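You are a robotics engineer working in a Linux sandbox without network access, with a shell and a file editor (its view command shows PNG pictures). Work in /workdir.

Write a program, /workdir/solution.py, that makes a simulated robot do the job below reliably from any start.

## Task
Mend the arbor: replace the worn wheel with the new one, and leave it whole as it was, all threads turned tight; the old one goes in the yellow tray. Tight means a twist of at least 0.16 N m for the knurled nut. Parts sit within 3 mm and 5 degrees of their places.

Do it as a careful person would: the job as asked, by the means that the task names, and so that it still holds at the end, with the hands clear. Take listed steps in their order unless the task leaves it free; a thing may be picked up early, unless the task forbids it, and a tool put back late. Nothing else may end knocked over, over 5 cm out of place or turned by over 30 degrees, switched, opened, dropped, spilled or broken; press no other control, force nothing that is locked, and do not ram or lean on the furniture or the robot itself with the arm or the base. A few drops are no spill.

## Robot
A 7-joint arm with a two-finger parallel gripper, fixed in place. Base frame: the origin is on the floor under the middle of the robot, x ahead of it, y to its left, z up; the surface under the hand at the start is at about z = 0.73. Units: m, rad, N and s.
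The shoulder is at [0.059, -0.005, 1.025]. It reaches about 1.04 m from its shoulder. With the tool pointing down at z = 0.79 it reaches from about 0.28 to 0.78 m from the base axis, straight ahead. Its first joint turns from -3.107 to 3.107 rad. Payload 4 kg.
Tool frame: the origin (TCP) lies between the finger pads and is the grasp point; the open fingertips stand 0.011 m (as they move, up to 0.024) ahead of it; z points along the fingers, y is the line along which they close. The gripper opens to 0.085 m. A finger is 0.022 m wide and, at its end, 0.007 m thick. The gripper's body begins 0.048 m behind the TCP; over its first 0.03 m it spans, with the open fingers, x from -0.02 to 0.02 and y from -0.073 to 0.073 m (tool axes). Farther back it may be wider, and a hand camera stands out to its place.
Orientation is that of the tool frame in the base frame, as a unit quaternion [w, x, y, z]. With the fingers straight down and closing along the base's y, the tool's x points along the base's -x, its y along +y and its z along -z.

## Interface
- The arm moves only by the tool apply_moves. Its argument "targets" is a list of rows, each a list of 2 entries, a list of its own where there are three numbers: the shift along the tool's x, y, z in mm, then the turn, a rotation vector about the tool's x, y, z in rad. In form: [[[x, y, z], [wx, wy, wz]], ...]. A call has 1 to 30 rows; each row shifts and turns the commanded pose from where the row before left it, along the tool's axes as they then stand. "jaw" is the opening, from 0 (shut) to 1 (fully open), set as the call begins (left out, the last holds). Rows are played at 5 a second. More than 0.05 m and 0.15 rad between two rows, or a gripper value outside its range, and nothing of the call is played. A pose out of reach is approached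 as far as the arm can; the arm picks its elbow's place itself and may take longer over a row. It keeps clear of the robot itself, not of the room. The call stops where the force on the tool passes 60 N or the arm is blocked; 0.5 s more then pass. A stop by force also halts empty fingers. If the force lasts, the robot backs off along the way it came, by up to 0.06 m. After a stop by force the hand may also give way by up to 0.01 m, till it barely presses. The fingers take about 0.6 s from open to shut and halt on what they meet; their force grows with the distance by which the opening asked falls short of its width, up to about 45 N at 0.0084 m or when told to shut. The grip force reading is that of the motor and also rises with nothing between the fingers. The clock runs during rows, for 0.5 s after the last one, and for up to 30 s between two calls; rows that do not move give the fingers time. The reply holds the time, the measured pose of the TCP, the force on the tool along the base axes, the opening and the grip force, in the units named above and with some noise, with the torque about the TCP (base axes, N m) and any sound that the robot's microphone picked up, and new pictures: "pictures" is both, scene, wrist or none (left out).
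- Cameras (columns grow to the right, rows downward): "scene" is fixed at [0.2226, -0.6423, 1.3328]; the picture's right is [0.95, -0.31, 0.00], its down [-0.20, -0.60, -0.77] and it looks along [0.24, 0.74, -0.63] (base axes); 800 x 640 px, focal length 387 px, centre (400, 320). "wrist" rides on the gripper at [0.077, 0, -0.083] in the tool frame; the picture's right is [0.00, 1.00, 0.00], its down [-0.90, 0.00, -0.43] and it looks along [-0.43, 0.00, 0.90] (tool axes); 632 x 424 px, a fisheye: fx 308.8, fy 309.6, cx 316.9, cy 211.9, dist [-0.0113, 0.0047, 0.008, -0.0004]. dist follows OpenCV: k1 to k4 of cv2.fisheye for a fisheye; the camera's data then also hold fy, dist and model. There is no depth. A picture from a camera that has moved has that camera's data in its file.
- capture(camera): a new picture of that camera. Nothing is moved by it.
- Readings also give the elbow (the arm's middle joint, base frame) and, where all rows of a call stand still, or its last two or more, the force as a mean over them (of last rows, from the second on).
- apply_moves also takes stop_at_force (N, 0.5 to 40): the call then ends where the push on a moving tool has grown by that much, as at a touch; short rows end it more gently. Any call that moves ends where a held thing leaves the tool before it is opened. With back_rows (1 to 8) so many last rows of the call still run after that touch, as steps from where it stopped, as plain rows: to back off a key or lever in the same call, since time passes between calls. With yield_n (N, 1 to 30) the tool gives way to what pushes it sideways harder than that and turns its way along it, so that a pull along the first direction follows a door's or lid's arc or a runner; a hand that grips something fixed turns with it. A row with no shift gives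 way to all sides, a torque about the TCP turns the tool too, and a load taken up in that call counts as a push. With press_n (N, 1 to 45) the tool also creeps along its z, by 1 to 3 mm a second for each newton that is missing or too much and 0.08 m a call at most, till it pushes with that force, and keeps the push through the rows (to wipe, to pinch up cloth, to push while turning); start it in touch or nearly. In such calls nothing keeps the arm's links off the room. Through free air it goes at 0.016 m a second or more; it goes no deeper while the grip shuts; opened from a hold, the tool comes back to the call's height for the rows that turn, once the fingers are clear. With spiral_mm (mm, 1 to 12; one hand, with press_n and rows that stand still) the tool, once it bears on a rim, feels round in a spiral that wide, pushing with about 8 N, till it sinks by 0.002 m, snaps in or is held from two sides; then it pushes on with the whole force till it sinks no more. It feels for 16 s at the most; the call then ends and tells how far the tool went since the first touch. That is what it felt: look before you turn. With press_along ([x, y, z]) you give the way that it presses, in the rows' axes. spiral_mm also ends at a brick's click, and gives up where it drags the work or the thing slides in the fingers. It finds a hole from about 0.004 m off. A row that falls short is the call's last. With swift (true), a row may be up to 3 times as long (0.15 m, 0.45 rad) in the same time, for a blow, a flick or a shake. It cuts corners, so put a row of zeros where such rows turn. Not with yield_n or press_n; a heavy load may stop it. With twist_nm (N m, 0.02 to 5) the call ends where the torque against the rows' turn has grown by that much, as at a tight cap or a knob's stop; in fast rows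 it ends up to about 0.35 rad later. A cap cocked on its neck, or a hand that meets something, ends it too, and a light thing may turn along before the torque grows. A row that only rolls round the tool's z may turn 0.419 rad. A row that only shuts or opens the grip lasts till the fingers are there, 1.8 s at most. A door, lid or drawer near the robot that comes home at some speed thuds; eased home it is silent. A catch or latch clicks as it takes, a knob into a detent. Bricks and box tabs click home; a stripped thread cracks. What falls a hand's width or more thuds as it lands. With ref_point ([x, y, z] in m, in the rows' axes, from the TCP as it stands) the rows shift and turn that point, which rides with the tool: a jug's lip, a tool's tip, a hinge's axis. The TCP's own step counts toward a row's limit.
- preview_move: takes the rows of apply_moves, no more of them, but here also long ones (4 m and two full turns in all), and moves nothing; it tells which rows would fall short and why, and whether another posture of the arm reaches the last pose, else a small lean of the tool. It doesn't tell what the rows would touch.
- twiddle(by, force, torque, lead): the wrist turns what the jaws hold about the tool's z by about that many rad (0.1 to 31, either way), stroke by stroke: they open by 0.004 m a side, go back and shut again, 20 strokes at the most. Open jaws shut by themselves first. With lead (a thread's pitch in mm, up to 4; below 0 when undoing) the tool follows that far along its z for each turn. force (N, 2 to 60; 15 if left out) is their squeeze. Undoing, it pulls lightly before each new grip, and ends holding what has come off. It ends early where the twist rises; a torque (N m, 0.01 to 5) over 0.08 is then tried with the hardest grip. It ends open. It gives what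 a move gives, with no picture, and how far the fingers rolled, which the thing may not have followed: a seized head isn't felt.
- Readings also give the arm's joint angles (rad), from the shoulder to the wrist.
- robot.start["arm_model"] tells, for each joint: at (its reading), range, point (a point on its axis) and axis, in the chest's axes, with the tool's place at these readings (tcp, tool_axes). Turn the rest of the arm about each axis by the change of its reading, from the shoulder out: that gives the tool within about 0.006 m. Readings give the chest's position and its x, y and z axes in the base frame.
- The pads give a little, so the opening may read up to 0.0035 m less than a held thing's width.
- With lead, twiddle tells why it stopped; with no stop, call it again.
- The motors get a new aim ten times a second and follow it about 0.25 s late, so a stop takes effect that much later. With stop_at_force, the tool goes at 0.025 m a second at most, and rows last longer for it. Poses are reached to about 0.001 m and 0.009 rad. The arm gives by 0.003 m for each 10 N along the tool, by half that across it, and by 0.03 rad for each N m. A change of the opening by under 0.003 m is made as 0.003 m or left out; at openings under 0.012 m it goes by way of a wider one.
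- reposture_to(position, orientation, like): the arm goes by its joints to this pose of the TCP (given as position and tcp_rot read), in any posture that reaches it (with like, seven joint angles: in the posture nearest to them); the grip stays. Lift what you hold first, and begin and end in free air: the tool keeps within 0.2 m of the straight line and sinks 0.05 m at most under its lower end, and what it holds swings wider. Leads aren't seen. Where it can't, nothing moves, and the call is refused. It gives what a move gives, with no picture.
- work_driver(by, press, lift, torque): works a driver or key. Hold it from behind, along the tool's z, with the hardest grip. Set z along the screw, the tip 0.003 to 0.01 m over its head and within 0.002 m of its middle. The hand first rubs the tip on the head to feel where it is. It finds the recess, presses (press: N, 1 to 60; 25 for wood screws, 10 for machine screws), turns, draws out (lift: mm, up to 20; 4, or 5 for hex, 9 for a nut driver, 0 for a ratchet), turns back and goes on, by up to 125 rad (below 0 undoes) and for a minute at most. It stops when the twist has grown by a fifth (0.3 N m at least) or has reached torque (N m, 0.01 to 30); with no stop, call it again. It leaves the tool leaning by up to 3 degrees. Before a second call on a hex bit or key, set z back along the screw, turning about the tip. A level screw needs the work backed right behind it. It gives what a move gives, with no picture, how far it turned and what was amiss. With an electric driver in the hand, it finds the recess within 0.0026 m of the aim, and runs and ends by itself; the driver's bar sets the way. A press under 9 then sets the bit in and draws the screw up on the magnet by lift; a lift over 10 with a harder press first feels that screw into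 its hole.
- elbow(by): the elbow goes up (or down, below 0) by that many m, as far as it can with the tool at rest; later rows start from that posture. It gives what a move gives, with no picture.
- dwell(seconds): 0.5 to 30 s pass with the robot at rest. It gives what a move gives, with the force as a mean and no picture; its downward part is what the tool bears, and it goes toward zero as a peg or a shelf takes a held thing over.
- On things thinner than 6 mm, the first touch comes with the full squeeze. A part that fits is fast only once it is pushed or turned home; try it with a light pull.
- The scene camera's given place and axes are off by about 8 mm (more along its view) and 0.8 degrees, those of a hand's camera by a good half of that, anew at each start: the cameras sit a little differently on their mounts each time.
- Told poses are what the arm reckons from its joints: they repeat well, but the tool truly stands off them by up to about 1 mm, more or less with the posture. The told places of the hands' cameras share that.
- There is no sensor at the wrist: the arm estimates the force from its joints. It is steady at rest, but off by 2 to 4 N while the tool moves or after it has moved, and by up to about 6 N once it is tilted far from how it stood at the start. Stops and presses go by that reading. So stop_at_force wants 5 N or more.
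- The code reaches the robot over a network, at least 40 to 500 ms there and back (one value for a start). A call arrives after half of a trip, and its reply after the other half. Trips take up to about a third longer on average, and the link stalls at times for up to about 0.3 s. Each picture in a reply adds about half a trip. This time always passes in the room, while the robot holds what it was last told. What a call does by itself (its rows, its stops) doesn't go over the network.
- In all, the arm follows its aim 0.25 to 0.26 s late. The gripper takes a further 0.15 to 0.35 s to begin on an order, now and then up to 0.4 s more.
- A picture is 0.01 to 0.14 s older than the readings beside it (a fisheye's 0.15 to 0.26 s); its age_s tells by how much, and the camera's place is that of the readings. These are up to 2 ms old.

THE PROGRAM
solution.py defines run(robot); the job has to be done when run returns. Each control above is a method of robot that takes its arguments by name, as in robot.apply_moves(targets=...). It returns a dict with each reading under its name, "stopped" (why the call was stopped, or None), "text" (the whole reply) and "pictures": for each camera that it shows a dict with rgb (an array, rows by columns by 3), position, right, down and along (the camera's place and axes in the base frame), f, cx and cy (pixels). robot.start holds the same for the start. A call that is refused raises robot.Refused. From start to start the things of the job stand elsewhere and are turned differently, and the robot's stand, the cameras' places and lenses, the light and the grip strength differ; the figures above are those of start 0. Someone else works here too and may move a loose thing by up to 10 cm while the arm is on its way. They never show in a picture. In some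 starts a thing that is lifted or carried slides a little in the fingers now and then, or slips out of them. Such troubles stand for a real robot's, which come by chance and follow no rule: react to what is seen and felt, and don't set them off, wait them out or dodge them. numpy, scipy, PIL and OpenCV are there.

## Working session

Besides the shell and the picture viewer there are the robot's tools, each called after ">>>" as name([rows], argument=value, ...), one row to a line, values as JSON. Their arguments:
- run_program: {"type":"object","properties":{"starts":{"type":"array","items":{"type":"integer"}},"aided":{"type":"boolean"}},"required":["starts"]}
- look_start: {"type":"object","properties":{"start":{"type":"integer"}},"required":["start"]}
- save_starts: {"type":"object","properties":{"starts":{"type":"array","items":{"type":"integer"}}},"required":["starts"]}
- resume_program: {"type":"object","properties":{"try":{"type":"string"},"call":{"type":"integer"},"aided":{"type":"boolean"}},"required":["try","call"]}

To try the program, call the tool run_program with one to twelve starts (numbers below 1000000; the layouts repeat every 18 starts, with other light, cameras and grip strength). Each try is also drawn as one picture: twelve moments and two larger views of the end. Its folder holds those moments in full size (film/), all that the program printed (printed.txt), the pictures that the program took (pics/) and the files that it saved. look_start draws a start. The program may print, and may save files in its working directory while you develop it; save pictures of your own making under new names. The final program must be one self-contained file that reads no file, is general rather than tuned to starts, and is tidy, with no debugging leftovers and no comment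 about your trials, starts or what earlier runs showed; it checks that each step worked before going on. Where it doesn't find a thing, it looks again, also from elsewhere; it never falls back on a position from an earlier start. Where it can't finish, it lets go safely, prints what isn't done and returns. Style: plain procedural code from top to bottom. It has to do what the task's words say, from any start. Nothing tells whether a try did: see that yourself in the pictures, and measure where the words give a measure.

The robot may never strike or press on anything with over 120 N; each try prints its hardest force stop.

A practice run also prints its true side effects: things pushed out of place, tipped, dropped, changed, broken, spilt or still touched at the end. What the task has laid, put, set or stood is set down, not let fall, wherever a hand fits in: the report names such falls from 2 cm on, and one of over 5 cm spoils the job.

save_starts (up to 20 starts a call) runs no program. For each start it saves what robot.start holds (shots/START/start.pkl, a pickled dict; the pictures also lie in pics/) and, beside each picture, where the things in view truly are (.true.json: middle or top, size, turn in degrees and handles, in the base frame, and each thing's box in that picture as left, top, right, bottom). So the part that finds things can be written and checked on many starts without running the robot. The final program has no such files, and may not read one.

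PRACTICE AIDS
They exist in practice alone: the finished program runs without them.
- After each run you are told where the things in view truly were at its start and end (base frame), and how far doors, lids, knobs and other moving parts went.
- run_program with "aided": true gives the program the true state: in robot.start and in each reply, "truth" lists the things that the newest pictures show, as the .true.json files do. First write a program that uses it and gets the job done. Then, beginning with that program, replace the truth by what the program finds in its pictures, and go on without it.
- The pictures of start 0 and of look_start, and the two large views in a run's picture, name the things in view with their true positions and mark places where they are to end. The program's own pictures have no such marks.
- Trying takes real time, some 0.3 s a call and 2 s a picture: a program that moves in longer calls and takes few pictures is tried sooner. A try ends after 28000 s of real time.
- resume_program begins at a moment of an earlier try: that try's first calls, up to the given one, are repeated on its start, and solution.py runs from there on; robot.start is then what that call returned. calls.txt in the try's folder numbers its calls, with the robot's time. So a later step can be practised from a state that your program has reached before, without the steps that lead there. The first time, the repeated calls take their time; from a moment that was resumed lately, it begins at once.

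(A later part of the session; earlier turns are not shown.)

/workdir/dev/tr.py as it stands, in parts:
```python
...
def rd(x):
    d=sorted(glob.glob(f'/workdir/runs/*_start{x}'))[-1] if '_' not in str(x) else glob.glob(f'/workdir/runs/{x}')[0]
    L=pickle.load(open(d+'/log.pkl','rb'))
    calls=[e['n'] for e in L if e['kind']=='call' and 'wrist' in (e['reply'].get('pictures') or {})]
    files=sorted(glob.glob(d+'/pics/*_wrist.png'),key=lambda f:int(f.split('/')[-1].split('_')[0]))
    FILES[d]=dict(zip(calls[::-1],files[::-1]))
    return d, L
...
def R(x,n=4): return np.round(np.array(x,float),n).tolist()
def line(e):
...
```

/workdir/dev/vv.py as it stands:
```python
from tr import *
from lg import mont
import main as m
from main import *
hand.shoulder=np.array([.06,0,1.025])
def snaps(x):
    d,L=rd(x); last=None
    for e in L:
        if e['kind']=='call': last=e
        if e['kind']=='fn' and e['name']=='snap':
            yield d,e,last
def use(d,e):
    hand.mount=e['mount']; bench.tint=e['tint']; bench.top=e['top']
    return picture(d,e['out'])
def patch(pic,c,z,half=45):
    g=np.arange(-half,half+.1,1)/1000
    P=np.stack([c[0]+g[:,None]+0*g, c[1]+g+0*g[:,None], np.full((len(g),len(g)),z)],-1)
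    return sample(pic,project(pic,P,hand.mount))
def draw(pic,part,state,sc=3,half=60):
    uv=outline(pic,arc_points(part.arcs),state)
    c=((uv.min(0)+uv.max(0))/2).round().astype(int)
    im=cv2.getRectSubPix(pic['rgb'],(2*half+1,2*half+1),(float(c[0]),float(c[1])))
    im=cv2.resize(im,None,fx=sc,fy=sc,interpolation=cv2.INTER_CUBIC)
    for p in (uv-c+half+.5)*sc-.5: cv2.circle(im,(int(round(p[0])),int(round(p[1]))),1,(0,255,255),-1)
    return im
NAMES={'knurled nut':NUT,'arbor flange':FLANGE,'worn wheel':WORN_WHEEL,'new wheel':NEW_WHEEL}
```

```bash
cd /workdir/dev; python3 t9.py 022 | cut -c1-600; python3 - <<'E'
from tr import *
d,L=rd('022_start1023')
n=[e['n'] for e in L if e['kind']=='call' and e['part']=='nut' and 'slide_on' in e['chain']]
print(n)
for e in L:
    if n[0]<=e['n']<=n[0]+32 and line(e): print(line(e)[:230])
E
```

```text
start1003 tilts [0, 0, 0, 0] Tz [0.64, 0.09, 0.1] [280 the flange lay upside down] [402 the nut's thread has not caught]
start1008 tilts [0, 0, 0, 0] Tz [0.18, 0.32, 0.2] [184 the fingers did not close on the nut] [384 the nut's thread has not caught]
start1009 tilts [0, 0, 0, 0] Tz [0.32, 0.2, 0.57] [153 the flange slipped out of the fingers] at[0.585, -0.168, 0.858] retry>put_on>retry>tip>park>set_down>travel>rise ->arbor flange[0.596, -0.161, 0.736]/0 [216 the nut slipped out of the fingers] at[0.6, -0.089, 0.912] retry>put_on>retry>turn_over>tip>park>set_down>travel>rise ->knurled nut[0.578, -0.092, 0.737]/0 [248 the nut slipped out of the fingers] at[0.59, -0.063, 0.897] retry>put_on>retry>turn_over>tip>park>set_down>travel ->knurled nut[0.557, 0.004, 0.737]/0 [280 the nut slipped out of the fingers] at[0.598, -0.09, 0.89] retry>put_on
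start1012 tilts [0, 0, 0, 0] Tz [0.32, 0.58, 0.54] [135 the fingers did not close on the flange] [294 the flange lay upside down] [417 the nut's thread has not caught]
start1013 tilts [0, 0, 0, 0] Tz [0.52, 0.16, 0.24] [276 the flange lay upside down] [391 the fingers do not get round the nut]
start1017 tilts [0, 0, 0, 0] Tz [0.42, 0.24, 0.59] [201 the nut slipped out of the fingers] at[0.611, -0.033, 0.914] retry>put_on>retry>tip>park>set_down>travel>rise ->knurled nut[0.699, -0.097, 0.737]/0 [206 the nut is not where it was seen] [282 the flange slipped out of the fingers] at[0.591, -0.122, 0.804] retry>put_on>put_on>pick_up ->arbor flange[0.598, -0.074, 0.736]/0
start1021 tilts [180, 0, 0, 0] Tz [0.02, -0.04, 0.03] [276 the flange lay upside down] [354 the fingers did not close on the nut] [466 the nut does not come tight] [553 the nut does not come tight] [634 the nut does not come tight] [715 the nut does not come tight] [799 the nut does not come tight] [883 the nut does not come tight] [964 the nut does not come tight] [1045 the nut does not come tight]
start1022 tilts [180, 0, 0, 0] Tz [] [186 the nut slipped out of the fingers] at[0.42, 0.076, 0.914] retry>put_on>retry>turn_over>tip>park>set_down>travel>rise ->knurled nut[0.093, 0.173, 0.053]/180 [232 the fingers do not get round the nut] [267 the fingers do not get round the nut] [304 the fingers do not get round the nut] [359 the fingers do not get round the nut] [394 the fingers do not get round the nut] [442 the fingers do not get round the nut] [477 the fingers do not get round the nut] [496 the new wheel slipped out of the fingers] at[0.523, 0.209, 0.901] retry>put_on>put_on>slide_on>
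start1023 tilts [0, 0, 0, 0] Tz [0.03, 0.39, 0.11] [314 the flange lay upside down] [328 the flange slipped out of the fingers] at[0.492, -0.107, 0.9] retry>put_on>put_on>slide_on>travel>rise ->arbor flange[0.489, -0.121, 0.736]/0 [373 the nut slipped out of the fingers] at[0.486, -0.022, 0.804] retry>put_on>put_on>pick_up ->knurled nut[0.495, -0.051, 0.744]/90
start1024 tilts [0, 0, 0, 0] Tz [-0.01, 0.39, 0.25] [276 the flange lay upside down]
start1042 tilts [0, 0, 0, 0] Tz [0.5, 0.37, 0.11] [384 the nut's thread has not caught]
start1044 tilts [180, 90, 0, 0] Tz [] [290 the flange is nowhere to be seen] [342 the flange is nowhere to be seen] [394 the flange is nowhere to be seen] [448 the flange is nowhere to be seen] [498 the flange is nowhere to be seen] [548 the flange is nowhere to be seen] [596 the flange is nowhere to be seen] [648 the flange is nowhere to be seen]
[433, 434, 435, 436, 437, 438, 439, 440, 441, 442, 443]
433 811s run>put_on>put_on>slide_on>travel>rise>go x4  p[0.4989, 0.0178, 0.9041] F[1.0, -1.0, -2.0] Tz-0.18 w0.0276 
434 814s run>put_on>put_on>slide_on>travel>go x12  p[0.6497, -0.0441, 0.9039] F[0.0, 0.0, -2.0] Tz-0.06 w0.0276 
435 SNAP run>put_on>put_on>slide_on>check_grip>snap new wh[0.65, -0.043, 0.83]/0 arbor [0.651, -0.043, 0.844]/0 knurle[0.65, -0.044, 0.882]/0 worn w[0.529, -0.294, 0.742]/0
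   fit nut n1 [0.6495, -0.0456, 0.8888, -0.0018, -0.0046] q1.00
   check_grip True [-1.5, -0.0, 15.1] -0.006
436 816s run>put_on>put_on>slide_on>go x2  p[0.6502, -0.0415, 0.9001] F[-0.0, -1.0, 1.0] Tz-0.14 w0.0276 
437 817s run>put_on>put_on>slide_on>go x2  p[0.6502, -0.0423, 0.9009] F[1.0, -1.0, -3.0] Tz-0.23 w0.0276 
438 819s run>put_on>put_on>slide_on>lower>go x8 {'stop_at_force': 7} p[0.6503, -0.0429, 0.8889] F[1.0, 1.0, -0.0] Tz0.32 w0.0276 stopped in row 8: the force on the tool changed by as much as was aske
439 820s run>put_on>put_on>slide_on>set_opening x1 {'jaw': 0.0} p[0.6503, -0.0429, 0.8889] F[1.0, 1.0, -0.0] Tz0.33 w0.0276 
440 825s run>put_on>put_on>slide_on>go x30 {'twist_nm': 1.0} p[0.6507, -0.0433, 0.8883] F[-5.0, 2.0, 0.0] Tz0.01 w0.0276 
441 826s run>put_on>put_on>slide_on>go x1 {'twist_nm': 1.0} p[0.6507, -0.0433, 0.8883] F[-5.0, 2.0, 0.0] Tz0.0 w0.0276 
442 826s run>put_on>put_on>slide_on>go x15  p[0.6507, -0.0433, 0.8883] F[-5.0, 2.0, 0.0] Tz0.01 w0.0276 
443 827s run>put_on>put_on>slide_on>go x15  p[0.6507, -0.0433, 0.8883] F[-5.0, 2.0, 0.0] Tz-0.01 w0.0276 
444 829s run>put_on>put_on>slide_on>release>set_opening x1 {'jaw': 0.459} p[0.6507, -0.0432, 0.8884] F[-0.0, 0.0, -1.0] Tz-0.02 w0.0396 
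445 830s t_on>put_on>is_on_spindle>stack_height>rise>go x15  p[0.6507, -0.0433, 0.8883] F[-0.0, 0.0, -1.0] Tz-0.03 w0.0396 
446 831s >put_on>is_on_spindle>stack_height>set_opening x1 {'jaw': 0.212} p[0.6507, -0.0433, 0.8884] F[-0.0, 0.0, -1.0] Tz-0.02 w0.0276 
447 832s t_on>is_on_spindle>stack_height>travel>rise>go x15  p[0.6507, -0.0433, 0.8884] F[-0.0, 0.0, -1.0] Tz-0.02 w0.0276 
448 834s on>put_on>is_on_spindle>stack_height>travel>go x2  p[0.6496, -0.0424, 0.8895] F[2.0, -1.0, -16.0] Tz-0.04 w0.0272 
449 836s _on>put_on>is_on_spindle>stack_height>lower>go x18 {'stop_at_force': 7} p[0.6502, -0.0427, 0.8892] F[-2.0, 1.0, -3.0] Tz0.02 w0.0272 stopped in row 8: the force on the tool changed by as much as was aske
450 837s un>put_on>put_on>is_on_spindle>stack_height>go x2  p[0.6503, -0.0427, 0.8892] F[3.0, -0.0, -5.0] Tz0.02 w0.0272 
   stack_height 0.865
   stack_height 0.865
   put_on None
   stack_height 0.865
451 838s run>tighten>reach_for_stack>rise>go x2  p[0.6483, -0.0435, 0.8909] F[4.0, 3.0, -21.0] Tz0.03 w0.0272 
452 841s run>tighten>reach_for_stack>set_opening x1 {'jaw': 0.471} p[0.6505, -0.043, 0.8902] F[-1.0, 1.0, -0.0] Tz-0.08 w0.04 
453 842s run>tighten>reach_for_stack>travel>rise>go x2  p[0.6505, -0.043, 0.8901] F[-1.0, 1.0, -0.0] Tz-0.08 w0.04 
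454 847s run>tighten>reach_for_stack>travel>go x24  p[0.65, -0.0428, 0.9019] F[2.0, -0.0, -1.0] Tz0.02 w0.0404 
455 848s run>tighten>reach_for_stack>travel>go x2  p[0.65, -0.0438, 0.8943] F[0.0, -1.0, 2.0] Tz0.21 w0.04 
456 850s run>tighten>reach_for_stack>lower>go x7 {'stop_at_force': 7} p[0.6504, -0.044, 0.8786] F[0.0, -0.0, -0.0] Tz0.12 w0.04 
457 852s run>tighten>grip>set_opening x1 {'jaw': 0.0} p[0.6507, -0.0437, 0.8788] F[1.0, 0.0, -1.0] Tz0.16 w0.0276 
458 856s run>tighten>roll x13 {'twist_nm': 0.25} p[0.65, -0.043, 0.8781] F[-2.0, 2.0, 0.0] Tz0.07 w0.0276 
459 858s run>tighten>release>set_opening x1 {'jaw': 0.459} p[0.6499, -0.0437, 0.8778] F[-2.0, 0.0, -0.0] Tz-0.06 w0.0392 
460 861s run>tighten>roll x9  p[0.6501, -0.0438, 0.8782] F[2.0, 0.0, -1.0] Tz-0.04 w0.0392 
461 862s run>tighten>go x2  p[0.6499, -0.0435, 0.8767] F[1.0, -0.0, -1.0] Tz0.0 w0.0392 
462 864s run>tighten>grip>set_opening x1 {'jaw': 0.0} p[0.6504, -0.0431, 0.8771] F[2.0, 2.0, -0.0] Tz-0.04 w0.0276 
463 869s run>tighten>roll x13 {'twist_nm': 0.25} p[0.6504, -0.0431, 0.8767] F[3.0, 0.0, 0.0] Tz0.01 w0.0276 
464 870s run>tighten>release>set_opening x1 {'jaw': 0.459} p[0.6504, -0.0432, 0.8767] F[-1.0, -1.0, 0.0] Tz0.01 w0.0396 
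465 874s run>tighten>roll x9  p[0.6497, -0.043, 0.8765] F[-1.0, 0.0, 0.0] Tz-0.06 w0.0396 
```

```bash
cd /workdir/dev; python3 tr.py 022_start1022 545 625 | cut -c1-240
```

```text
545 878s un>put_on>put_on>pick_up>search>look>travel>go x10  p[0.6966, 0.1395, 1.0309] F[0.0, 0.0, -2.0] Tz-0.14 w0.0851 
546 SNAP run>put_on>put_on>pick_up>search>look>snap new wh[0.543, -0.043, 0.83]/0 arbor [0.419, 0.182, 0.746]/90 knurle[0.093, 0.173, 0.053]/180 worn w[0.624, -0.217, 0.742]/0
   spot_part None
547 881s un>put_on>put_on>pick_up>search>look>travel>go x9  p[0.6961, -0.1402, 1.0325] F[0.0, -1.0, -4.0] Tz-0.07 w0.0851 
548 SNAP run>put_on>put_on>pick_up>search>look>snap new wh[0.543, -0.043, 0.83]/0 arbor [0.419, 0.182, 0.746]/90 knurle[0.093, 0.173, 0.053]/180 worn w[0.624, -0.217, 0.742]/0
   spot_part None
549 885s _on>pick_up>lay_flat>free_place>look>travel>go x13  p[0.3404, -0.0219, 0.8994] F[3.0, -1.0, -3.0] Tz-0.11 w0.0851 
550 SNAP n>put_on>pick_up>lay_flat>free_place>look>snap 
551 888s >put_on>pick_up>lay_flat>search>look>travel>go x7  p[0.3796, 0.162, 0.9319] F[-1.0, -0.0, -2.0] Tz-0.16 w0.0851 
552 SNAP ut_on>put_on>pick_up>lay_flat>search>look>snap 
   standing_outline [array([0.4215    , 0.18449998]), array([2.22044605e-16, 1.00000000e+00, 0.00000000e+00])]
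   standing_outline [array([0.4215    , 0.18449998]), array([2.22044605e-16, 1.00000000e+00, 0.00000000e+00])]
   plan_grip [array([0.4215    , 0.18449998, 0.766     ]), np.float64(-1.5678687240161642), np.float64(0.0)]
553 892s n>put_on>put_on>pick_up>lay_flat>tip>travel>go x17  p[0.4219, 0.1837, 0.9004] F[2.0, 0.0, -1.0] Tz-0.21 w0.0851 
554 894s n>put_on>put_on>pick_up>lay_flat>tip>travel>go x4  p[0.4213, 0.1845, 0.821] F[0.0, 0.0, -1.0] Tz-0.17 w0.0851 
555 895s t_on>pick_up>lay_flat>tip>close_in>set_opening x1 {'jaw': 0.541} p[0.4213, 0.1846, 0.8211] F[0.0, 0.0, -1.0] Tz-0.16 w0.0459 
556 896s put_on>put_on>pick_up>lay_flat>tip>close_in>go x2  p[0.4217, 0.1849, 0.8111] F[-2.0, 0.0, 1.0] Tz-0.21 w0.0459 
557 900s put_on>put_on>pick_up>lay_flat>tip>close_in>go x13 {'stop_at_force': 7} p[0.4214, 0.1852, 0.7655] F[0.0, 0.0, -0.0] Tz0.04 w0.0459 
558 902s pick_up>lay_flat>tip>close_in>grip>set_opening x1 {'jaw': 0.0} p[0.4215, 0.1851, 0.7657] F[1.0, -0.0, -0.0] Tz0.0 w0.0337 
559 903s ick_up>lay_flat>tip>close_in>carry>set_opening x1 {'jaw': 0.349} p[0.4215, 0.1851, 0.7657] F[1.0, -0.0, -0.0] Tz0.0 w0.0337 
560 905s k_up>lay_flat>tip>park>set_down>travel>rise>go x6  p[0.4217, 0.185, 0.9108] F[1.0, -2.0, -4.0] Tz-0.18 w0.0337 
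561 910s n>pick_up>lay_flat>tip>park>set_down>travel>go x23  p[0.4185, 0.0052, 0.9069] F[1.0, -1.0, -2.0] Tz0.03 w0.0337 
562 912s n>pick_up>lay_flat>tip>park>set_down>travel>go x4  p[0.4187, 0.0066, 0.8589] F[0.0, 0.0, -2.0] Tz0.03 w0.0337 
563 913s on>pick_up>lay_flat>tip>park>set_down>lower>go x30 {'stop_at_force': 7} p[0.4209, 0.0078, 0.8512] F[2.0, -1.0, -1.0] Tz0.19 w0.0337 
564 915s on>pick_up>lay_flat>tip>park>set_down>lower>go x9 {'stop_at_force': 7} p[0.4222, 0.008, 0.8428] F[2.0, -2.0, -2.0] Tz0.27 w0.0337 
   !! set_down: something is in the way of the flange
   !! tip: something is in the way of the flange
   !! lay_flat: something is in the way of the flange
   !! pick_up: something is in the way of the flange
   !! put_on: something is in the way of the flange
565 916s run>put_on>put_on>slide_on>travel>rise>go x3  p[0.4212, 0.0082, 0.9068] F[2.0, 0.0, -3.0] Tz-0.07 w0.0337 
566 919s run>put_on>put_on>slide_on>travel>go x12  p[0.529, -0.0404, 0.9065] F[0.0, 1.0, -4.0] Tz-0.24 w0.0337 
567 SNAP run>put_on>put_on>slide_on>check_grip>snap 
   fit flange n1 [0.5335, -0.0415, 0.8904, 0.0035, 0.0052] q0.50
   check_grip True [-8.4, 0.0, 14.5] 0.805
568 920s run>put_on>put_on>slide_on>go x2  p[0.5387, -0.0413, 0.899] F[-1.0, -0.0, -3.0] Tz0.03 w0.0337 
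569 922s run>put_on>put_on>slide_on>go x2  p[0.5386, -0.0409, 0.8998] F[-0.0, 1.0, -3.0] Tz-0.19 w0.0337 
570 925s run>put_on>put_on>slide_on>lower>go x15 {'stop_at_force': 7} p[0.5389, -0.0412, 0.8735] F[-2.0, 2.0, -4.0] Tz-0.46 w0.0327 stopped in row 13: the force on the tool changed by as much as was ask
571 927s run>put_on>put_on>slide_on>lower>go x6 {'stop_at_force': 7} p[0.5412, -0.0412, 0.867] F[-2.0, 3.0, -4.0] Tz-0.37 w0.0327 stopped in row 6: the force on the tool changed by as much as was aske
572 928s run>put_on>put_on>slide_on>release>set_opening x1 {'jaw': 0.529} p[0.5413, -0.0411, 0.8669] F[-2.0, 2.0, -3.0] Tz-0.36 w0.0452 
573 929s t_on>put_on>is_on_spindle>stack_height>rise>go x2  p[0.541, -0.0413, 0.9014] F[-2.0, 1.0, -2.0] Tz-0.24 w0.0452 
574 930s >put_on>is_on_spindle>stack_height>set_opening x1 {'jaw': 0.212} p[0.5409, -0.0412, 0.9011] F[-2.0, 1.0, -3.0] Tz-0.24 w0.0185 
575 932s on>put_on>is_on_spindle>stack_height>travel>go x7  p[0.5428, -0.0413, 0.9007] F[1.0, -1.0, -1.0] Tz-0.27 w0.0185 
576 934s _on>put_on>is_on_spindle>stack_height>lower>go x21 {'stop_at_force': 7} p[0.5432, -0.0415, 0.8915] F[-0.0, 0.0, 1.0] Tz-0.22 w0.0185 stopped in row 5: the force on the tool changed by as much as was aske
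577 936s _on>put_on>is_on_spindle>stack_height>lower>go x18 {'stop_at_force': 7} p[0.5437, -0.0416, 0.8915] F[-0.0, 1.0, 2.0] Tz-0.25 w0.0185 stopped in row 3: the force on the tool changed by as much as was aske
578 937s un>put_on>put_on>is_on_spindle>stack_height>go x2  p[0.5434, -0.0415, 0.8939] F[1.0, -1.0, -1.0] Tz-0.27 w0.0185 
   stack_height 0.8673
   stack_height 0.8673
   stack_height 0.8673
579 938s put_on>put_on>lift_off>reach_for_stack>rise>go x2  p[0.5433, -0.0413, 0.9013] F[0.0, -2.0, -3.0] Tz-0.2 w0.0185 
580 939s on>put_on>lift_off>reach_for_stack>set_opening x1 {'jaw': 0.541} p[0.5433, -0.0413, 0.9012] F[0.0, -2.0, -3.0] Tz-0.2 w0.0465 
581 940s t_on>put_on>lift_off>reach_for_stack>travel>go x2  p[0.543, -0.0415, 0.9005] F[0.0, -1.0, -2.0] Tz-0.14 w0.0465 
582 941s t_on>put_on>lift_off>reach_for_stack>travel>go x2  p[0.5429, -0.0421, 0.8978] F[1.0, -1.0, -1.0] Tz-0.12 w0.0465 
583 943s ut_on>put_on>lift_off>reach_for_stack>lower>go x7 {'stop_at_force': 7} p[0.5423, -0.0417, 0.8805] F[-1.0, 0.0, -2.0] Tz0.03 w0.0465 
584 945s run>put_on>put_on>lift_off>grip>set_opening x1 {'jaw': 0.0} p[0.5424, -0.0428, 0.8825] F[-1.0, -2.0, 3.0] Tz-0.13 w0.0096 
585 947s run>put_on>put_on>lift_off>grip>set_opening x1 {'jaw': 0.565} p[0.5424, -0.0428, 0.8825] F[-0.0, -1.0, -1.0] Tz-0.11 w0.0479 
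   !! put_on: the fingers did not close on the flange
586 948s t_on>put_on>is_on_spindle>stack_height>rise>go x2  p[0.5427, -0.0418, 0.8989] F[-0.0, -2.0, -1.0] Tz-0.24 w0.0479 
587 950s >put_on>is_on_spindle>stack_height>set_opening x1 {'jaw': 0.212} p[0.5427, -0.0418, 0.8989] F[-0.0, -2.0, -1.0] Tz-0.24 w0.0182 
588 951s on>put_on>is_on_spindle>stack_height>travel>go x2  p[0.5429, -0.0418, 0.9004] F[-0.0, -1.0, -2.0] Tz-0.22 w0.0182 
589 955s _on>put_on>is_on_spindle>stack_height>lower>go x21 {'stop_at_force': 7} p[0.5425, -0.0421, 0.8622] F[-1.0, -0.0, -2.0] Tz-0.03 w0.0182 stopped in row 16: the force on the tool changed by as much as was ask
590 956s _on>put_on>is_on_spindle>stack_height>lower>go x9 {'stop_at_force': 7} p[0.5425, -0.0424, 0.8622] F[-2.0, -1.0, -2.0] Tz-0.03 w0.0182 stopped in row 3: the force on the tool changed by as much as was aske
591 957s un>put_on>put_on>is_on_spindle>stack_height>go x2  p[0.5425, -0.0418, 0.8656] F[-0.0, -1.0, -3.0] Tz-0.12 w0.0182 
   stack_height 0.838
592 959s run>put_on>put_on>pick_up>search>look>rise>go x3  p[0.5427, -0.0414, 0.9007] F[1.0, -1.0, -2.0] Tz-0.25 w0.0182 
593 960s >put_on>put_on>pick_up>search>look>set_opening x1 {'jaw': 1.0} p[0.5426, -0.0415, 0.9005] F[1.0, -1.0, -2.0] Tz-0.25 w0.0848 
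594 963s un>put_on>put_on>pick_up>search>look>travel>go x9  p[0.3827, 0.1642, 0.9311] F[1.0, 0.0, -2.0] Tz-0.07 w0.0848 
595 SNAP run>put_on>put_on>pick_up>search>look>snap new wh[0.543, -0.043, 0.83]/0 arbor [0.867, -0.124, 0.736]/0 knurle[0.093, 0.173, 0.053]/180 worn w[0.624, -0.217, 0.742]/0
   spot_part None
596 965s un>put_on>put_on>pick_up>search>look>travel>go x4  p[0.382, 0.1643, 1.0307] F[0.0, -0.0, -1.0] Tz-0.23 w0.0848 
597 SNAP run>put_on>put_on>pick_up>search>look>snap new wh[0.543, -0.043, 0.83]/0 arbor [0.867, -0.124, 0.736]/0 knurle[0.093, 0.173, 0.053]/180 worn w[0.624, -0.217, 0.742]/0
   fit flange n1 [0.6295, -0.2266, 0.7487, 0.0001, -0.0003] q0.60
   spot_part None
598 968s un>put_on>put_on>pick_up>search>look>travel>go x9  p[0.5754, -0.0003, 1.0307] F[0.0, -1.0, -2.0] Tz-0.05 w0.0848 
599 SNAP run>put_on>put_on>pick_up>search>look>snap new wh[0.543, -0.043, 0.83]/0 arbor [0.867, -0.124, 0.736]/0 knurle[0.093, 0.173, 0.053]/180 worn w[0.624, -0.217, 0.742]/0
   spot_part None
600 971s un>put_on>put_on>pick_up>search>look>travel>go x8  p[0.58, 0.2412, 1.0308] F[-2.0, -1.0, -3.0] Tz-0.14 w0.0848 
601 SNAP run>put_on>put_on>pick_up>search>look>snap new wh[0.543, -0.043, 0.83]/0 arbor [0.867, -0.124, 0.736]/0 knurle[0.093, 0.173, 0.053]/180 worn w[0.624, -0.217, 0.742]/0
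   fit flange n1 [0.8629, -0.116, 0.7465, -0.0013, 0.0029] q1.00
   spot_part [ 0.863 -0.117]
602 976s un>put_on>put_on>pick_up>search>look>travel>go x14  p[0.797, -0.0772, 0.9389] F[-0.0, 0.0, -2.0] Tz-0.15 w0.0848 
603 SNAP run>put_on>put_on>pick_up>search>look>snap new wh[0.543, -0.043, 0.83]/0 arbor [0.867, -0.124, 0.736]/0 knurle[0.093, 0.173, 0.053]/180 worn w[0.624, -0.217, 0.742]/0
   fit flange n1 [0.866, -0.1219, 0.7468, 0.0002, 0.0003] q1.00
   spot_part [ 0.866 -0.122]
   fit flange n1 [0.866, -0.1219, 0.7468, 0.0002, 0.0003] q1.00
   plan_grip [array([ 0.86265316, -0.12140781,  0.76187106]), np.float64(-0.1499983498381147), np.float64(0.30000000000000004)]
604 978s run>put_on>put_on>pick_up>travel>go x4  p[0.8042, -0.0842, 0.9319] F[0.0, 0.0, -2.0] Tz-0.07 w0.0848 
605 979s run>put_on>put_on>pick_up>travel>go x5  p[0.8326, -0.1072, 0.8522] F[0.0, -2.0, -4.0] Tz0.02 w0.0848 
606 SNAP run>put_on>put_on>pick_up>snap 
   fit flange n2 [0.8663, -0.122, 0.7463, 0.0002, 0.0005] q0.97
   plan_grip [array([ 0.86298065, -0.12153912,  0.761357  ]), np.float64(-0.15009796641223785), np.float64(0.30000000000000004)]
607 981s run>put_on>put_on>pick_up>close_in>set_opening x1 {'jaw': 0.541} p[0.8321, -0.1073, 0.8513] F[0.0, -1.0, -3.0] Tz-0.01 w0.0459 
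608 982s run>put_on>put_on>pick_up>close_in>go x3  p[0.8355, -0.109, 0.8412] F[-1.0, -1.0, -2.0] Tz-0.1 w0.0459 
609 984s run>put_on>put_on>pick_up>close_in>go x23 {'stop_at_force': 7} p[0.8419, -0.1096, 0.8195] F[2.0, 0.0, -3.0] Tz-0.05 w0.0459 
610 985s run>put_on>put_on>pick_up>close_in>go x2  p[0.843, -0.1118, 0.817] F[1.0, -0.0, -2.0] Tz-0.03 w0.0459 
   !! pick_up: the fingers do not get round the flange
   !! put_on: the fingers do not get round the flange
   stack_height 0.838
611 986s run>put_on>put_on>pick_up>search>look>rise>go x4  p[0.8421, -0.109, 0.834] F[0.0, -1.0, -2.0] Tz-0.01 w0.0459 
612 987s >put_on>put_on>pick_up>search>look>set_opening x1 {'jaw': 1.0} p[0.842, -0.1087, 0.835] F[0.0, -1.0, -2.0] Tz-0.04 w0.0848 
613 988s t_on>put_on>pick_up>search>look>travel>rise>go x3  p[0.8412, -0.1077, 0.8464] F[2.0, -1.0, -2.0] Tz-0.04 w0.0848 
614 989s un>put_on>put_on>pick_up>search>look>travel>go x4  p[0.8396, -0.1076, 0.852] F[1.0, -1.0, -2.0] Tz-0.18 w0.0848 
615 SNAP run>put_on>put_on>pick_up>search>look>snap new wh[0.543, -0.043, 0.83]/0 arbor [0.867, -0.124, 0.736]/0 knurle[0.093, 0.173, 0.053]/180 worn w[0.624, -0.217, 0.742]/0
   fit flange n1 [0.8666, -0.1227, 0.7469, 0.0002, 0.0001] q0.97
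   spot_part [ 0.867 -0.123]
   fit flange n1 [0.8666, -0.1227, 0.7469, 0.0002, 0.0001] q0.97
   plan_grip [array([ 0.86361546, -0.12102748,  0.76202573]), np.float64(-0.5108331613786268), np.float64(0.30000000000000004)]
616 991s run>put_on>put_on>pick_up>travel>rise>go x3  p[0.8398, -0.108, 0.8533] F[1.0, -0.0, -2.0] Tz-0.23 w0.0848 
617 992s run>put_on>put_on>pick_up>travel>go x4  p[0.8399, -0.1081, 0.8607] F[-2.0, 2.0, 1.0] Tz-0.3 w0.0848 
618 993s run>put_on>put_on>pick_up>travel>go x4  p[0.8481, -0.1118, 0.8179] F[-1.0, 0.0, -0.0] Tz-0.12 w0.0848 
619 SNAP run>put_on>put_on>pick_up>snap new wh[0.543, -0.043, 0.83]/0 arbor [0.867, -0.124, 0.736]/0 knurle[0.093, 0.173, 0.053]/180 worn w[0.624, -0.217, 0.742]/0
   fit flange n2 [0.8668, -0.1231, 0.7463, 0.0002, -0.0] q0.97
   plan_grip [array([ 0.86379776, -0.12139739,  0.76141356]), np.float64(-0.5112493493741888), np.float64(0.30000000000000004)]
620 995s run>put_on>put_on>pick_up>close_in>set_opening x1 {'jaw': 0.541} p[0.848, -0.112, 0.818] F[-0.0, 0.0, -0.0] Tz-0.13 w0.0459 
621 996s run>put_on>put_on>pick_up>close_in>go x2  p[0.8488, -0.1123, 0.8106] F[1.0, -0.0, -2.0] Tz-0.2 w0.0459 
622 999s run>put_on>put_on>pick_up>close_in>go x15 {'stop_at_force': 7} p[0.8536, -0.1156, 0.7836] F[-0.0, -0.0, -4.0] Tz-0.15 w0.0459 
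623 1000s run>put_on>put_on>pick_up>close_in>go x2  p[0.852, -0.1149, 0.7935] F[2.0, 1.0, -2.0] Tz-0.36 w0.0459 
   !! pick_up: the fingers do not get round the flange
   !! put_on: the fingers do not get round the flange
   stack_height 0.838
624 1000s run>put_on>put_on>pick_up>search>look>rise>go x5  p[0.8502, -0.1141, 0.8127] F[-0.0, 1.0, -2.0] Tz-0.17 w0.0459 
625 1002s >put_on>put_on>pick_up>search>look>set_opening x1 {'jaw': 1.0} p[0.8502, -0.114, 0.8128] F[-0.0, 2.0, -2.0] Tz-0.17 w0.0848 
```

```bash
cd /workdir/dev; python3 - <<'E'
from tr import *
for run,ns in (('022_start1023',[380,400,420,430,434,438,440,441,442,445,448,454,458]),('022_start1022',[100,160,186,300,480,550,553,560,561,562,563,564,566,594,602,605,609,610,618,622])):
    d,L=rd(run)
    for e in L:
        if e['kind']=='call' and e['n'] in ns and 'position' in e['reply']:
            r=e['reply']
            t=[l for l in r['text'].split('\n') if not any(l.startswith(k) for k in ('time_s','position','tcp_rot','contact','wrist','width','gripper_f','joint an','elbow','chest'))]
            print(e['n'],R(r['joint angles'],2),R(r['elbow'],2),' '.join(t)[:330])
E
```

```text
380 [-0.19, 0.8, -0.23, 1.15, 0.17, 1.21, -0.08] [0.36, -0.06, 1.32] joints allow a turn about the tool's z of: [3.491, -3.491]
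400 [-0.37, 0.74, -0.36, 0.88, 0.26, 1.35, -0.13] [0.32, -0.11, 1.34] joints allow a turn about the tool's z of: [3.142, -3.491]
420 [-0.55, 0.51, -0.06, 2.15, 1.93, -0.83, -0.68] [0.23, -0.11, 1.39] joints allow a turn about the tool's z of: [2.443, -4.712]
430 [0.5, 0.83, 0.7, 1.9, 2.34, -0.73, -2.43] [0.34, 0.14, 1.31] mean force: [1.91, 0.54, 0.33] joints allow a turn about the tool's z of: [0.873, -6.109]
434 [0.18, 0.82, 0.55, 1.16, 2.74, -1.26, -1.3] [0.36, 0.05, 1.31] joints allow a turn about the tool's z of: [2.094, -4.538]
438 [0.19, 0.83, 0.55, 1.18, 2.72, -1.23, -1.3] [0.37, 0.05, 1.3] joints allow a turn about the tool's z of: [2.094, -4.538] stopped in row 8: the force on the tool changed by as much as was asked; the commanded pose now lies on the row's line, as far along as the tool got
440 [0.44, 1.4, 1.9, 1.18, 1.61, -1.95, -3.06] [0.44, 0.16, 1.09] out of reach, approached as far as the arm can: row 17 (row 17: joint 7 at its end (1 is at the shoulder); short by 0.0 m and 0.052 rad) joints allow a turn about the tool's z of: [0.0, -6.109]
441 [0.44, 1.4, 1.9, 1.18, 1.61, -1.95, -3.06] [0.44, 0.16, 1.09] mean force: [-5.33, 2.15, 0.21] joints allow a turn about the tool's z of: [0.0, -6.109]
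442 [0.44, 1.4, 1.9, 1.18, 1.61, -1.95, -3.06] [0.44, 0.16, 1.09] out of reach, approached as far as the arm can: row 1 (row 1: joint 7 at its end (1 is at the shoulder); short by 0.0 m and 0.122 rad) joints allow a turn about the tool's z of: [0.0, -6.109]
445 [0.44, 1.4, 1.9, 1.18, 1.61, -1.95, -3.06] [0.44, 0.16, 1.09] out of reach, approached as far as the arm can: row 1 (row 1: joint 7 at its end (1 is at the shoulder); short by 0.002 m and 0.122 rad) joints allow a turn about the tool's z of: [0.0, -6.109]
448 [0.46, 1.35, 1.82, 1.18, 1.7, -1.88, -3.06] [0.44, 0.17, 1.11] joints allow a turn about the tool's z of: [0.0, -6.283]
454 [0.46, 1.12, 1.43, 1.18, 2.04, -1.61, -0.11] [0.41, 0.16, 1.2] joints allow a turn about the tool's z of: [2.967, -3.665]
458 [0.45, 1.41, 1.89, 1.21, 1.61, -1.92, -3.07] [0.44, 0.17, 1.08] out of reach, approached as far as the arm can: row 10 (row 10: joint 7 at its end (1 is at the shoulder); short by 0.0 m and 0.244 rad) joints allow a turn about the tool's z of: [0.0, -6.109]
100 [-0.46, 0.7, -0.61, 1.62, 0.46, 0.97, -0.39] [0.3, -0.13, 1.35] joints allow a turn about the tool's z of: [4.014, -4.014] stopped in row 16: the force on the tool changed by as much as was asked; the commanded pose now lies on the row's line, as far along as the tool got
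186 [-0.05, 0.78, -0.99, 1.72, 0.84, 1.61, 0.18] [0.35, -0.02, 1.33] mean force: [-0.33, -0.9, -1.15] joints allow a turn about the tool's z of: [5.411, -3.142] heard: thud
300 [-3.06, -0.99, -1.51, 1.81, -1.18, 1.41, 1.22] [0.41, 0.04, 1.25] out of reach, approached as far as the arm can: row 1 (row 1: joint 1 at its end (1 is at the shoulder); short by 0.034 m and 0.122 rad) joints allow a turn about the tool's z of: [4.189, -1.745]
480 [-2.56, -1.18, -1.61, 1.64, -1.18, 1.52, 0.48] [0.38, 0.23, 1.18] joints allow a turn about the tool's z of: [3.491, -3.142] stopped in row 21: the force on the tool changed by as much as was asked; the commanded pose now lies on the row's line, as far along as the tool got
553 [-1.9, -1.21, -1.29, 1.84, -1.14, 1.73, -0.88] [0.18, 0.38, 1.17] joints allow a turn about the tool's z of: [2.269, -4.887]
560 [-1.9, -1.19, -1.28, 1.82, -1.13, 1.74, -0.89] [0.18, 0.38, 1.17] joints allow a turn about the tool's z of: [2.269, -4.887]
561 [-3.06, -0.78, -2.01, 2.11, -1.13, 1.68, 2.92] [0.36, 0.04, 1.32] joints allow a turn about the tool's z of: [6.109, 0.0]
562 [-3.06, -0.95, -1.98, 2.14, -1.23, 1.73, 3.06] [0.4, 0.04, 1.27] out of reach, approached as far as the arm can: row 2 (row 2: joint 1, 7 at its end (1 is at the shoulder); short by 0.021 m and 0.0 rad) joints allow a turn about the tool's z of: [6.109, 0.0]
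563 [-3.06, -0.96, -1.99, 2.14, -1.25, 1.72, 3.06] [0.41, 0.04, 1.26] out of reach, approached as far as the arm can: row 4 (row 4: joint 1, 7 at its end (1 is at the shoulder); short by 0.005 m and 0.017 rad) joints allow a turn about the tool's z of: [6.109, 0.0]
564 [-3.06, -0.98, -2.0, 2.13, -1.26, 1.72, 3.06] [0.41, 0.04, 1.25] out of reach, approached as far as the arm can: row 4 (row 4: joint 1, 7 at its end (1 is at the shoulder); short by 0.004 m and 0.0 rad) joints allow a turn about the tool's z of: [6.109, 0.0]
566 [-2.31, -0.9, -1.61, 2.43, -2.05, 1.07, 1.83] [0.28, 0.25, 1.28] joints allow a turn about the tool's z of: [5.934, -1.745]
594 [-1.65, -0.72, -1.44, 2.11, -0.95, 1.16, 1.07] [0.07, 0.28, 1.34] joints allow a turn about the tool's z of: [4.538, -2.618]
602 [-3.06, -1.22, -1.67, 0.45, -1.38, 1.66, 0.29] [0.46, 0.04, 1.16] out of reach, approached as far as the arm can: row 12 (row 12: joint 1 at its end (1 is at the shoulder); short by 0.007 m and 0.017 rad) joints allow a turn about the tool's z of: [3.316, -2.618]
605 [-3.06, -1.4, -1.46, 0.55, -1.66, 1.51, 0.34] [0.47, 0.05, 1.09] out of reach, approached as far as the arm can: row 3 (row 3: joint 1 at its end (1 is at the shoulder); short by 0.008 m and 0.0 rad) joints allow a turn about the tool's z of: [3.316, -2.618]
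609 [-3.06, -1.45, -1.44, 0.55, -1.72, 1.46, 0.34] [0.48, 0.04, 1.07] out of reach, approached as far as the arm can: row 7 (row 7: joint 1 at its end (1 is at the shoulder); short by 0.005 m and 0.0 rad) joints allow a turn about the tool's z of: [3.316, -2.618]
610 [-3.06, -1.44, -1.49, 0.55, -1.67, 1.44, 0.33] [0.48, 0.04, 1.07] out of reach, approached as far as the arm can: row 1 (row 1: joint 1 at its end (1 is at the shoulder); short by 0.016 m and 0.017 rad) joints allow a turn about the tool's z of: [3.316, -2.618]
618 [-3.06, -1.44, -1.5, 0.45, -1.54, 1.42, -0.13] [0.48, 0.04, 1.07] out of reach, approached as far as the arm can: row 3 (row 3: joint 1 at its end (1 is at the shoulder); short by 0.003 m and 0.017 rad) joints allow a turn about the tool's z of: [2.793, -3.142]
622 [-3.06, -1.5, -1.44, 0.46, -1.62, 1.38, -0.13] [0.48, 0.04, 1.05] out of reach, approached as far as the arm can: row 9 (row 9: joint 1 at its end (1 is at the shoulder); short by 0.003 m and 0.0 rad) joints allow a turn about the tool's z of: [2.793, -3.142]
```

```bash
cd /workdir/dev; python3 - <<'E'
from tr import *
import glob
for dd in sorted(glob.glob('/workdir/runs/016_start*')+glob.glob('/workdir/runs/02[0-2]_start*')+glob.glob('/workdir/runs/018_start*')):
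    try: d,L=rd(dd.split('/')[-1])
    except Exception as ex: continue
    C=[e for e in L if e['kind']=='call' and 'joint angles' in e['reply']]
    J=np.array([e['reply']['joint angles'] for e in C])
    oor=[e['n'] for e in C if 'out of reach' in e['reply']['text']]
    print(dd[-13:],'min',R(J.min(0),1),'max',R(J.max(0),1),'tip' if any('tip' in e['chain'] for e in C) else '',len(oor),oor[:6])
E
```

```text
016_start1003 min [-0.3, 0.4, -1.0, 0.2, -0.8, 0.7, -2.3] max [0.3, 1.3, 0.9, 1.8, 0.9, 1.7, 2.3]  0 []
016_start1009 min [-0.5, 0.4, -0.5, 0.2, -0.7, 0.7, -2.4] max [0.1, 1.4, 0.8, 1.8, 0.5, 1.7, 2.4]  0 []
016_start1012 min [-0.7, 0.3, -1.1, 0.3, -0.9, 0.6, -2.3] max [0.2, 1.4, 1.2, 2.0, 0.9, 1.6, 2.1]  0 []
016_start1021 min [-0.4, 0.4, -0.9, 0.2, -0.8, 0.7, -2.4] max [0.2, 1.3, 0.9, 1.9, 0.8, 1.6, 2.2]  0 []
016_start1022 min [-1.1, 0.1, -1.5, 1.1, -1.0, 0.5, -2.5] max [0.6, 1.1, 1.4, 2.4, 1.1, 1.5, 1.7]  0 []
016_start1023 min [-1.4, -0.0, -1.3, 0.8, -1.0, 0.6, -2.1] max [0.4, 1.1, 1.2, 2.1, 1.0, 1.5, 1.9]  0 []
016_start1024 min [-0.5, 0.4, -1.1, 0.3, -0.8, 0.6, -2.3] max [0.1, 1.3, 1.0, 1.9, 0.9, 1.7, 2.2]  0 []
016_start1039 min [-0.4, 0.4, -1.0, 0.2, -0.8, 0.7, -2.4] max [0.2, 1.3, 1.0, 1.9, 0.9, 1.7, 2.2]  0 []
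016_start1042 min [-0.6, 0.4, -1.0, 0.2, -0.9, 0.6, -2.4] max [0.1, 1.3, 1.0, 1.9, 0.9, 1.7, 2.2]  0 []
016_start1044 min [-0.8, -0.0, -1.4, 1.2, -1.1, 0.4, -2.4] max [0.7, 1.1, 1.5, 2.3, 1.1, 1.5, 1.8]  0 []
s/016_start14 min [-0.9, 0.1, -1.3, 1.1, -1.0, 0.4, -2.4] max [0.6, 1.1, 1.4, 2.4, 1.0, 1.5, 1.7]  0 []
ns/016_start8 min [-1.3, 0.1, -1.5, 1.1, -1.0, 0.4, -2.5] max [0.4, 1.1, 1.4, 2.4, 1.1, 1.5, 1.7]  0 []
020_start1003 min [-1.2, -0.0, -1.6, 0.3, -0.8, -0.6, -2.6] max [0.9, 1.8, 1.4, 2.3, 1.3, 2.0, 2.2] tip 0 []
020_start1009 min [-1.1, -0.0, -1.3, 0.2, -0.7, 0.0, -2.5] max [0.8, 1.4, 1.0, 2.0, 1.0, 1.7, 2.4] tip 0 []
020_start1012 min [-1.3, 0.3, -1.3, 0.2, -0.9, 0.6, -2.2] max [0.2, 1.5, 1.1, 2.0, 1.1, 1.6, 2.1] tip 0 []
020_start1021 min [-1.0, 0.4, -1.2, 0.2, -0.8, 0.2, -2.6] max [1.1, 1.5, 1.1, 2.0, 1.0, 1.8, 2.2] tip 0 []
020_start1022 min [-1.5, 0.1, -2.0, 1.1, -1.0, 0.0, -2.3] max [0.6, 1.4, 1.4, 2.5, 2.0, 1.9, 1.7] tip 49 [148, 149, 150, 151, 152, 234]
020_start1023 min [-1.1, -0.1, -1.3, 0.9, -1.1, 0.4, -3.0] max [0.6, 1.2, 1.3, 2.2, 1.5, 1.5, 1.9] tip 0 []
020_start1024 min [-1.2, -0.0, -1.2, 0.2, -0.9, -0.5, -2.2] max [0.4, 1.4, 1.0, 2.2, 0.9, 1.8, 2.3] tip 0 []
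020_start1039 min [-0.9, -0.0, -1.0, 0.3, -0.8, -0.8, -2.5] max [1.0, 1.4, 1.3, 2.3, 0.9, 2.0, 2.2] tip 0 []
020_start1042 min [-1.3, -0.0, -1.2, 0.3, -0.9, -0.0, -2.4] max [0.4, 1.4, 1.1, 2.1, 0.9, 1.9, 2.2] tip 0 []
020_start1044 min [-1.4, -0.0, -1.5, 1.2, -1.1, 0.3, -2.7] max [1.0, 1.6, 1.5, 2.3, 1.1, 1.5, 2.0] tip 0 []
020_start2003 min [-1.5, -0.0, -1.5, 0.9, -0.9, 0.1, -2.6] max [1.2, 1.3, 1.2, 2.2, 1.0, 1.6, 2.0] tip 0 []
020_start2007 min [-1.1, -0.0, -1.0, 0.2, -0.7, -0.3, -2.4] max [0.8, 1.3, 1.1, 2.1, 0.5, 1.7, 2.4] tip 0 []
021_start1003 min [-0.5, 0.3, -0.9, 0.3, -0.8, 0.6, -2.2] max [0.2, 1.3, 0.9, 1.9, 0.8, 1.6, 2.2]  0 []
021_start1009 min [-0.5, 0.3, -0.5, 0.2, -0.7, 0.7, -2.3] max [0.1, 1.4, 0.8, 1.9, 0.5, 1.7, 2.3]  0 []
021_start1022 min [-3.1, -1.5, -2.5, 0.3, -1.6, 0.5, -2.3] max [0.6, 1.1, 1.4, 2.4, 1.0, 1.8, 2.2]  1 [363]
021_start1023 min [-0.9, 0.1, -1.2, 1.1, -0.9, 0.5, -2.1] max [0.4, 1.1, 1.2, 2.2, 1.0, 1.5, 1.9]  0 []
021_start1042 min [-0.5, 0.3, -0.9, 0.2, -0.8, 0.6, -2.2] max [0.1, 1.3, 1.0, 2.0, 0.8, 1.7, 2.1]  0 []
021_start2002 min [-0.6, 0.3, -1.2, 0.2, -0.9, 0.6, -2.1] max [0.2, 1.4, 1.1, 2.0, 1.0, 1.6, 2.0]  0 []
021_start2003 min [-1.3, -0.0, -1.2, 0.2, -1.0, 0.4, -2.2] max [0.7, 1.5, 1.2, 2.1, 1.0, 1.6, 2.0] tip 0 []
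021_start2005 min [-1.3, -0.0, -1.2, 0.2, -1.0, 0.6, -2.1] max [0.2, 1.4, 1.2, 2.1, 1.0, 2.0, 1.9] tip 0 []
021_start2007 min [-0.4, 0.3, -0.3, 0.2, -0.7, 0.6, -2.3] max [0.1, 1.2, 0.8, 1.9, 0.3, 1.7, 2.4]  0 []
s/021_start58 min [-0.6, 0.2, -1.1, 0.2, -0.9, 0.5, -2.1] max [0.2, 1.4, 1.1, 2.1, 1.0, 1.6, 2.0]  0 []
s/021_start59 min [-1.5, -0.0, -1.5, 0.2, -0.9, 0.6, -3.0] max [0.6, 1.3, 1.1, 2.2, 1.8, 1.7, 1.9] tip 0 []
s/021_start61 min [-0.9, 0.1, -1.2, 1.1, -1.0, 0.4, -2.9] max [0.6, 1.1, 1.2, 2.3, 1.1, 1.5, 1.9] tip 0 []
022_start1003 min [-1.3, -0.0, -1.3, 0.2, -0.8, -0.4, -2.7] max [1.2, 1.5, 1.3, 2.3, 1.0, 1.9, 2.2] tip 0 []
022_start1008 min [-1.2, -0.2, -1.5, 0.9, -1.1, 0.3, -3.1] max [1.0, 1.6, 1.5, 2.3, 1.3, 1.5, 1.9] tip 0 []
022_start1009 min [-1.3, -0.0, -1.4, 0.2, -0.7, 0.2, -2.8] max [0.9, 1.4, 1.1, 1.9, 1.3, 1.9, 2.4] tip 0 []
022_start1012 min [-1.5, -0.0, -1.3, 0.3, -0.9, -0.3, -2.8] max [0.9, 1.4, 1.1, 2.2, 1.1, 1.7, 2.0] tip 0 []
022_start1013 min [-1.2, 0.0, -1.6, 0.9, -0.9, 0.1, -3.1] max [1.1, 1.5, 1.2, 2.2, 1.8, 1.6, 2.0] tip 0 []
022_start1017 min [-1.2, -0.0, -1.1, 0.2, -0.7, 0.2, -2.5] max [1.0, 1.4, 1.1, 1.9, 0.8, 1.9, 2.4] tip 0 []
022_start1021 min [-1.0, -0.0, -1.1, 0.3, -0.9, -0.3, -2.6] max [1.2, 1.5, 1.2, 2.2, 1.2, 1.9, 2.2] tip 0 []
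022_start1022 min [-3.1, -1.5, -2.1, 0.3, -2.2, 0.4, -2.3] max [0.6, 1.6, 1.4, 2.4, 1.2, 1.8, 3.1] tip 153 [220, 222, 224, 225, 227, 228]
022_start1023 min [-1.4, -0.0, -1.4, 0.9, -1.0, -2.0, -3.1] max [1.2, 1.5, 2.0, 2.2, 2.7, 1.6, 1.9] tip 15 [440, 442, 443, 445, 447, 453]
022_start1024 min [-1.3, -0.0, -1.2, 0.2, -0.9, -0.2, -2.2] max [0.9, 1.5, 1.1, 2.2, 0.9, 1.9, 2.3] tip 0 []
022_start1042 min [-1.3, -0.0, -1.2, 0.3, -0.9, -0.2, -2.3] max [0.9, 1.4, 1.1, 2.2, 0.9, 1.9, 2.2] tip 0 []
022_start1044 min [-1.5, -0.1, -1.8, 0.2, -1.0, 0.3, -2.9] max [1.0, 1.5, 1.3, 2.3, 1.2, 1.5, 1.8] tip 0 []
```

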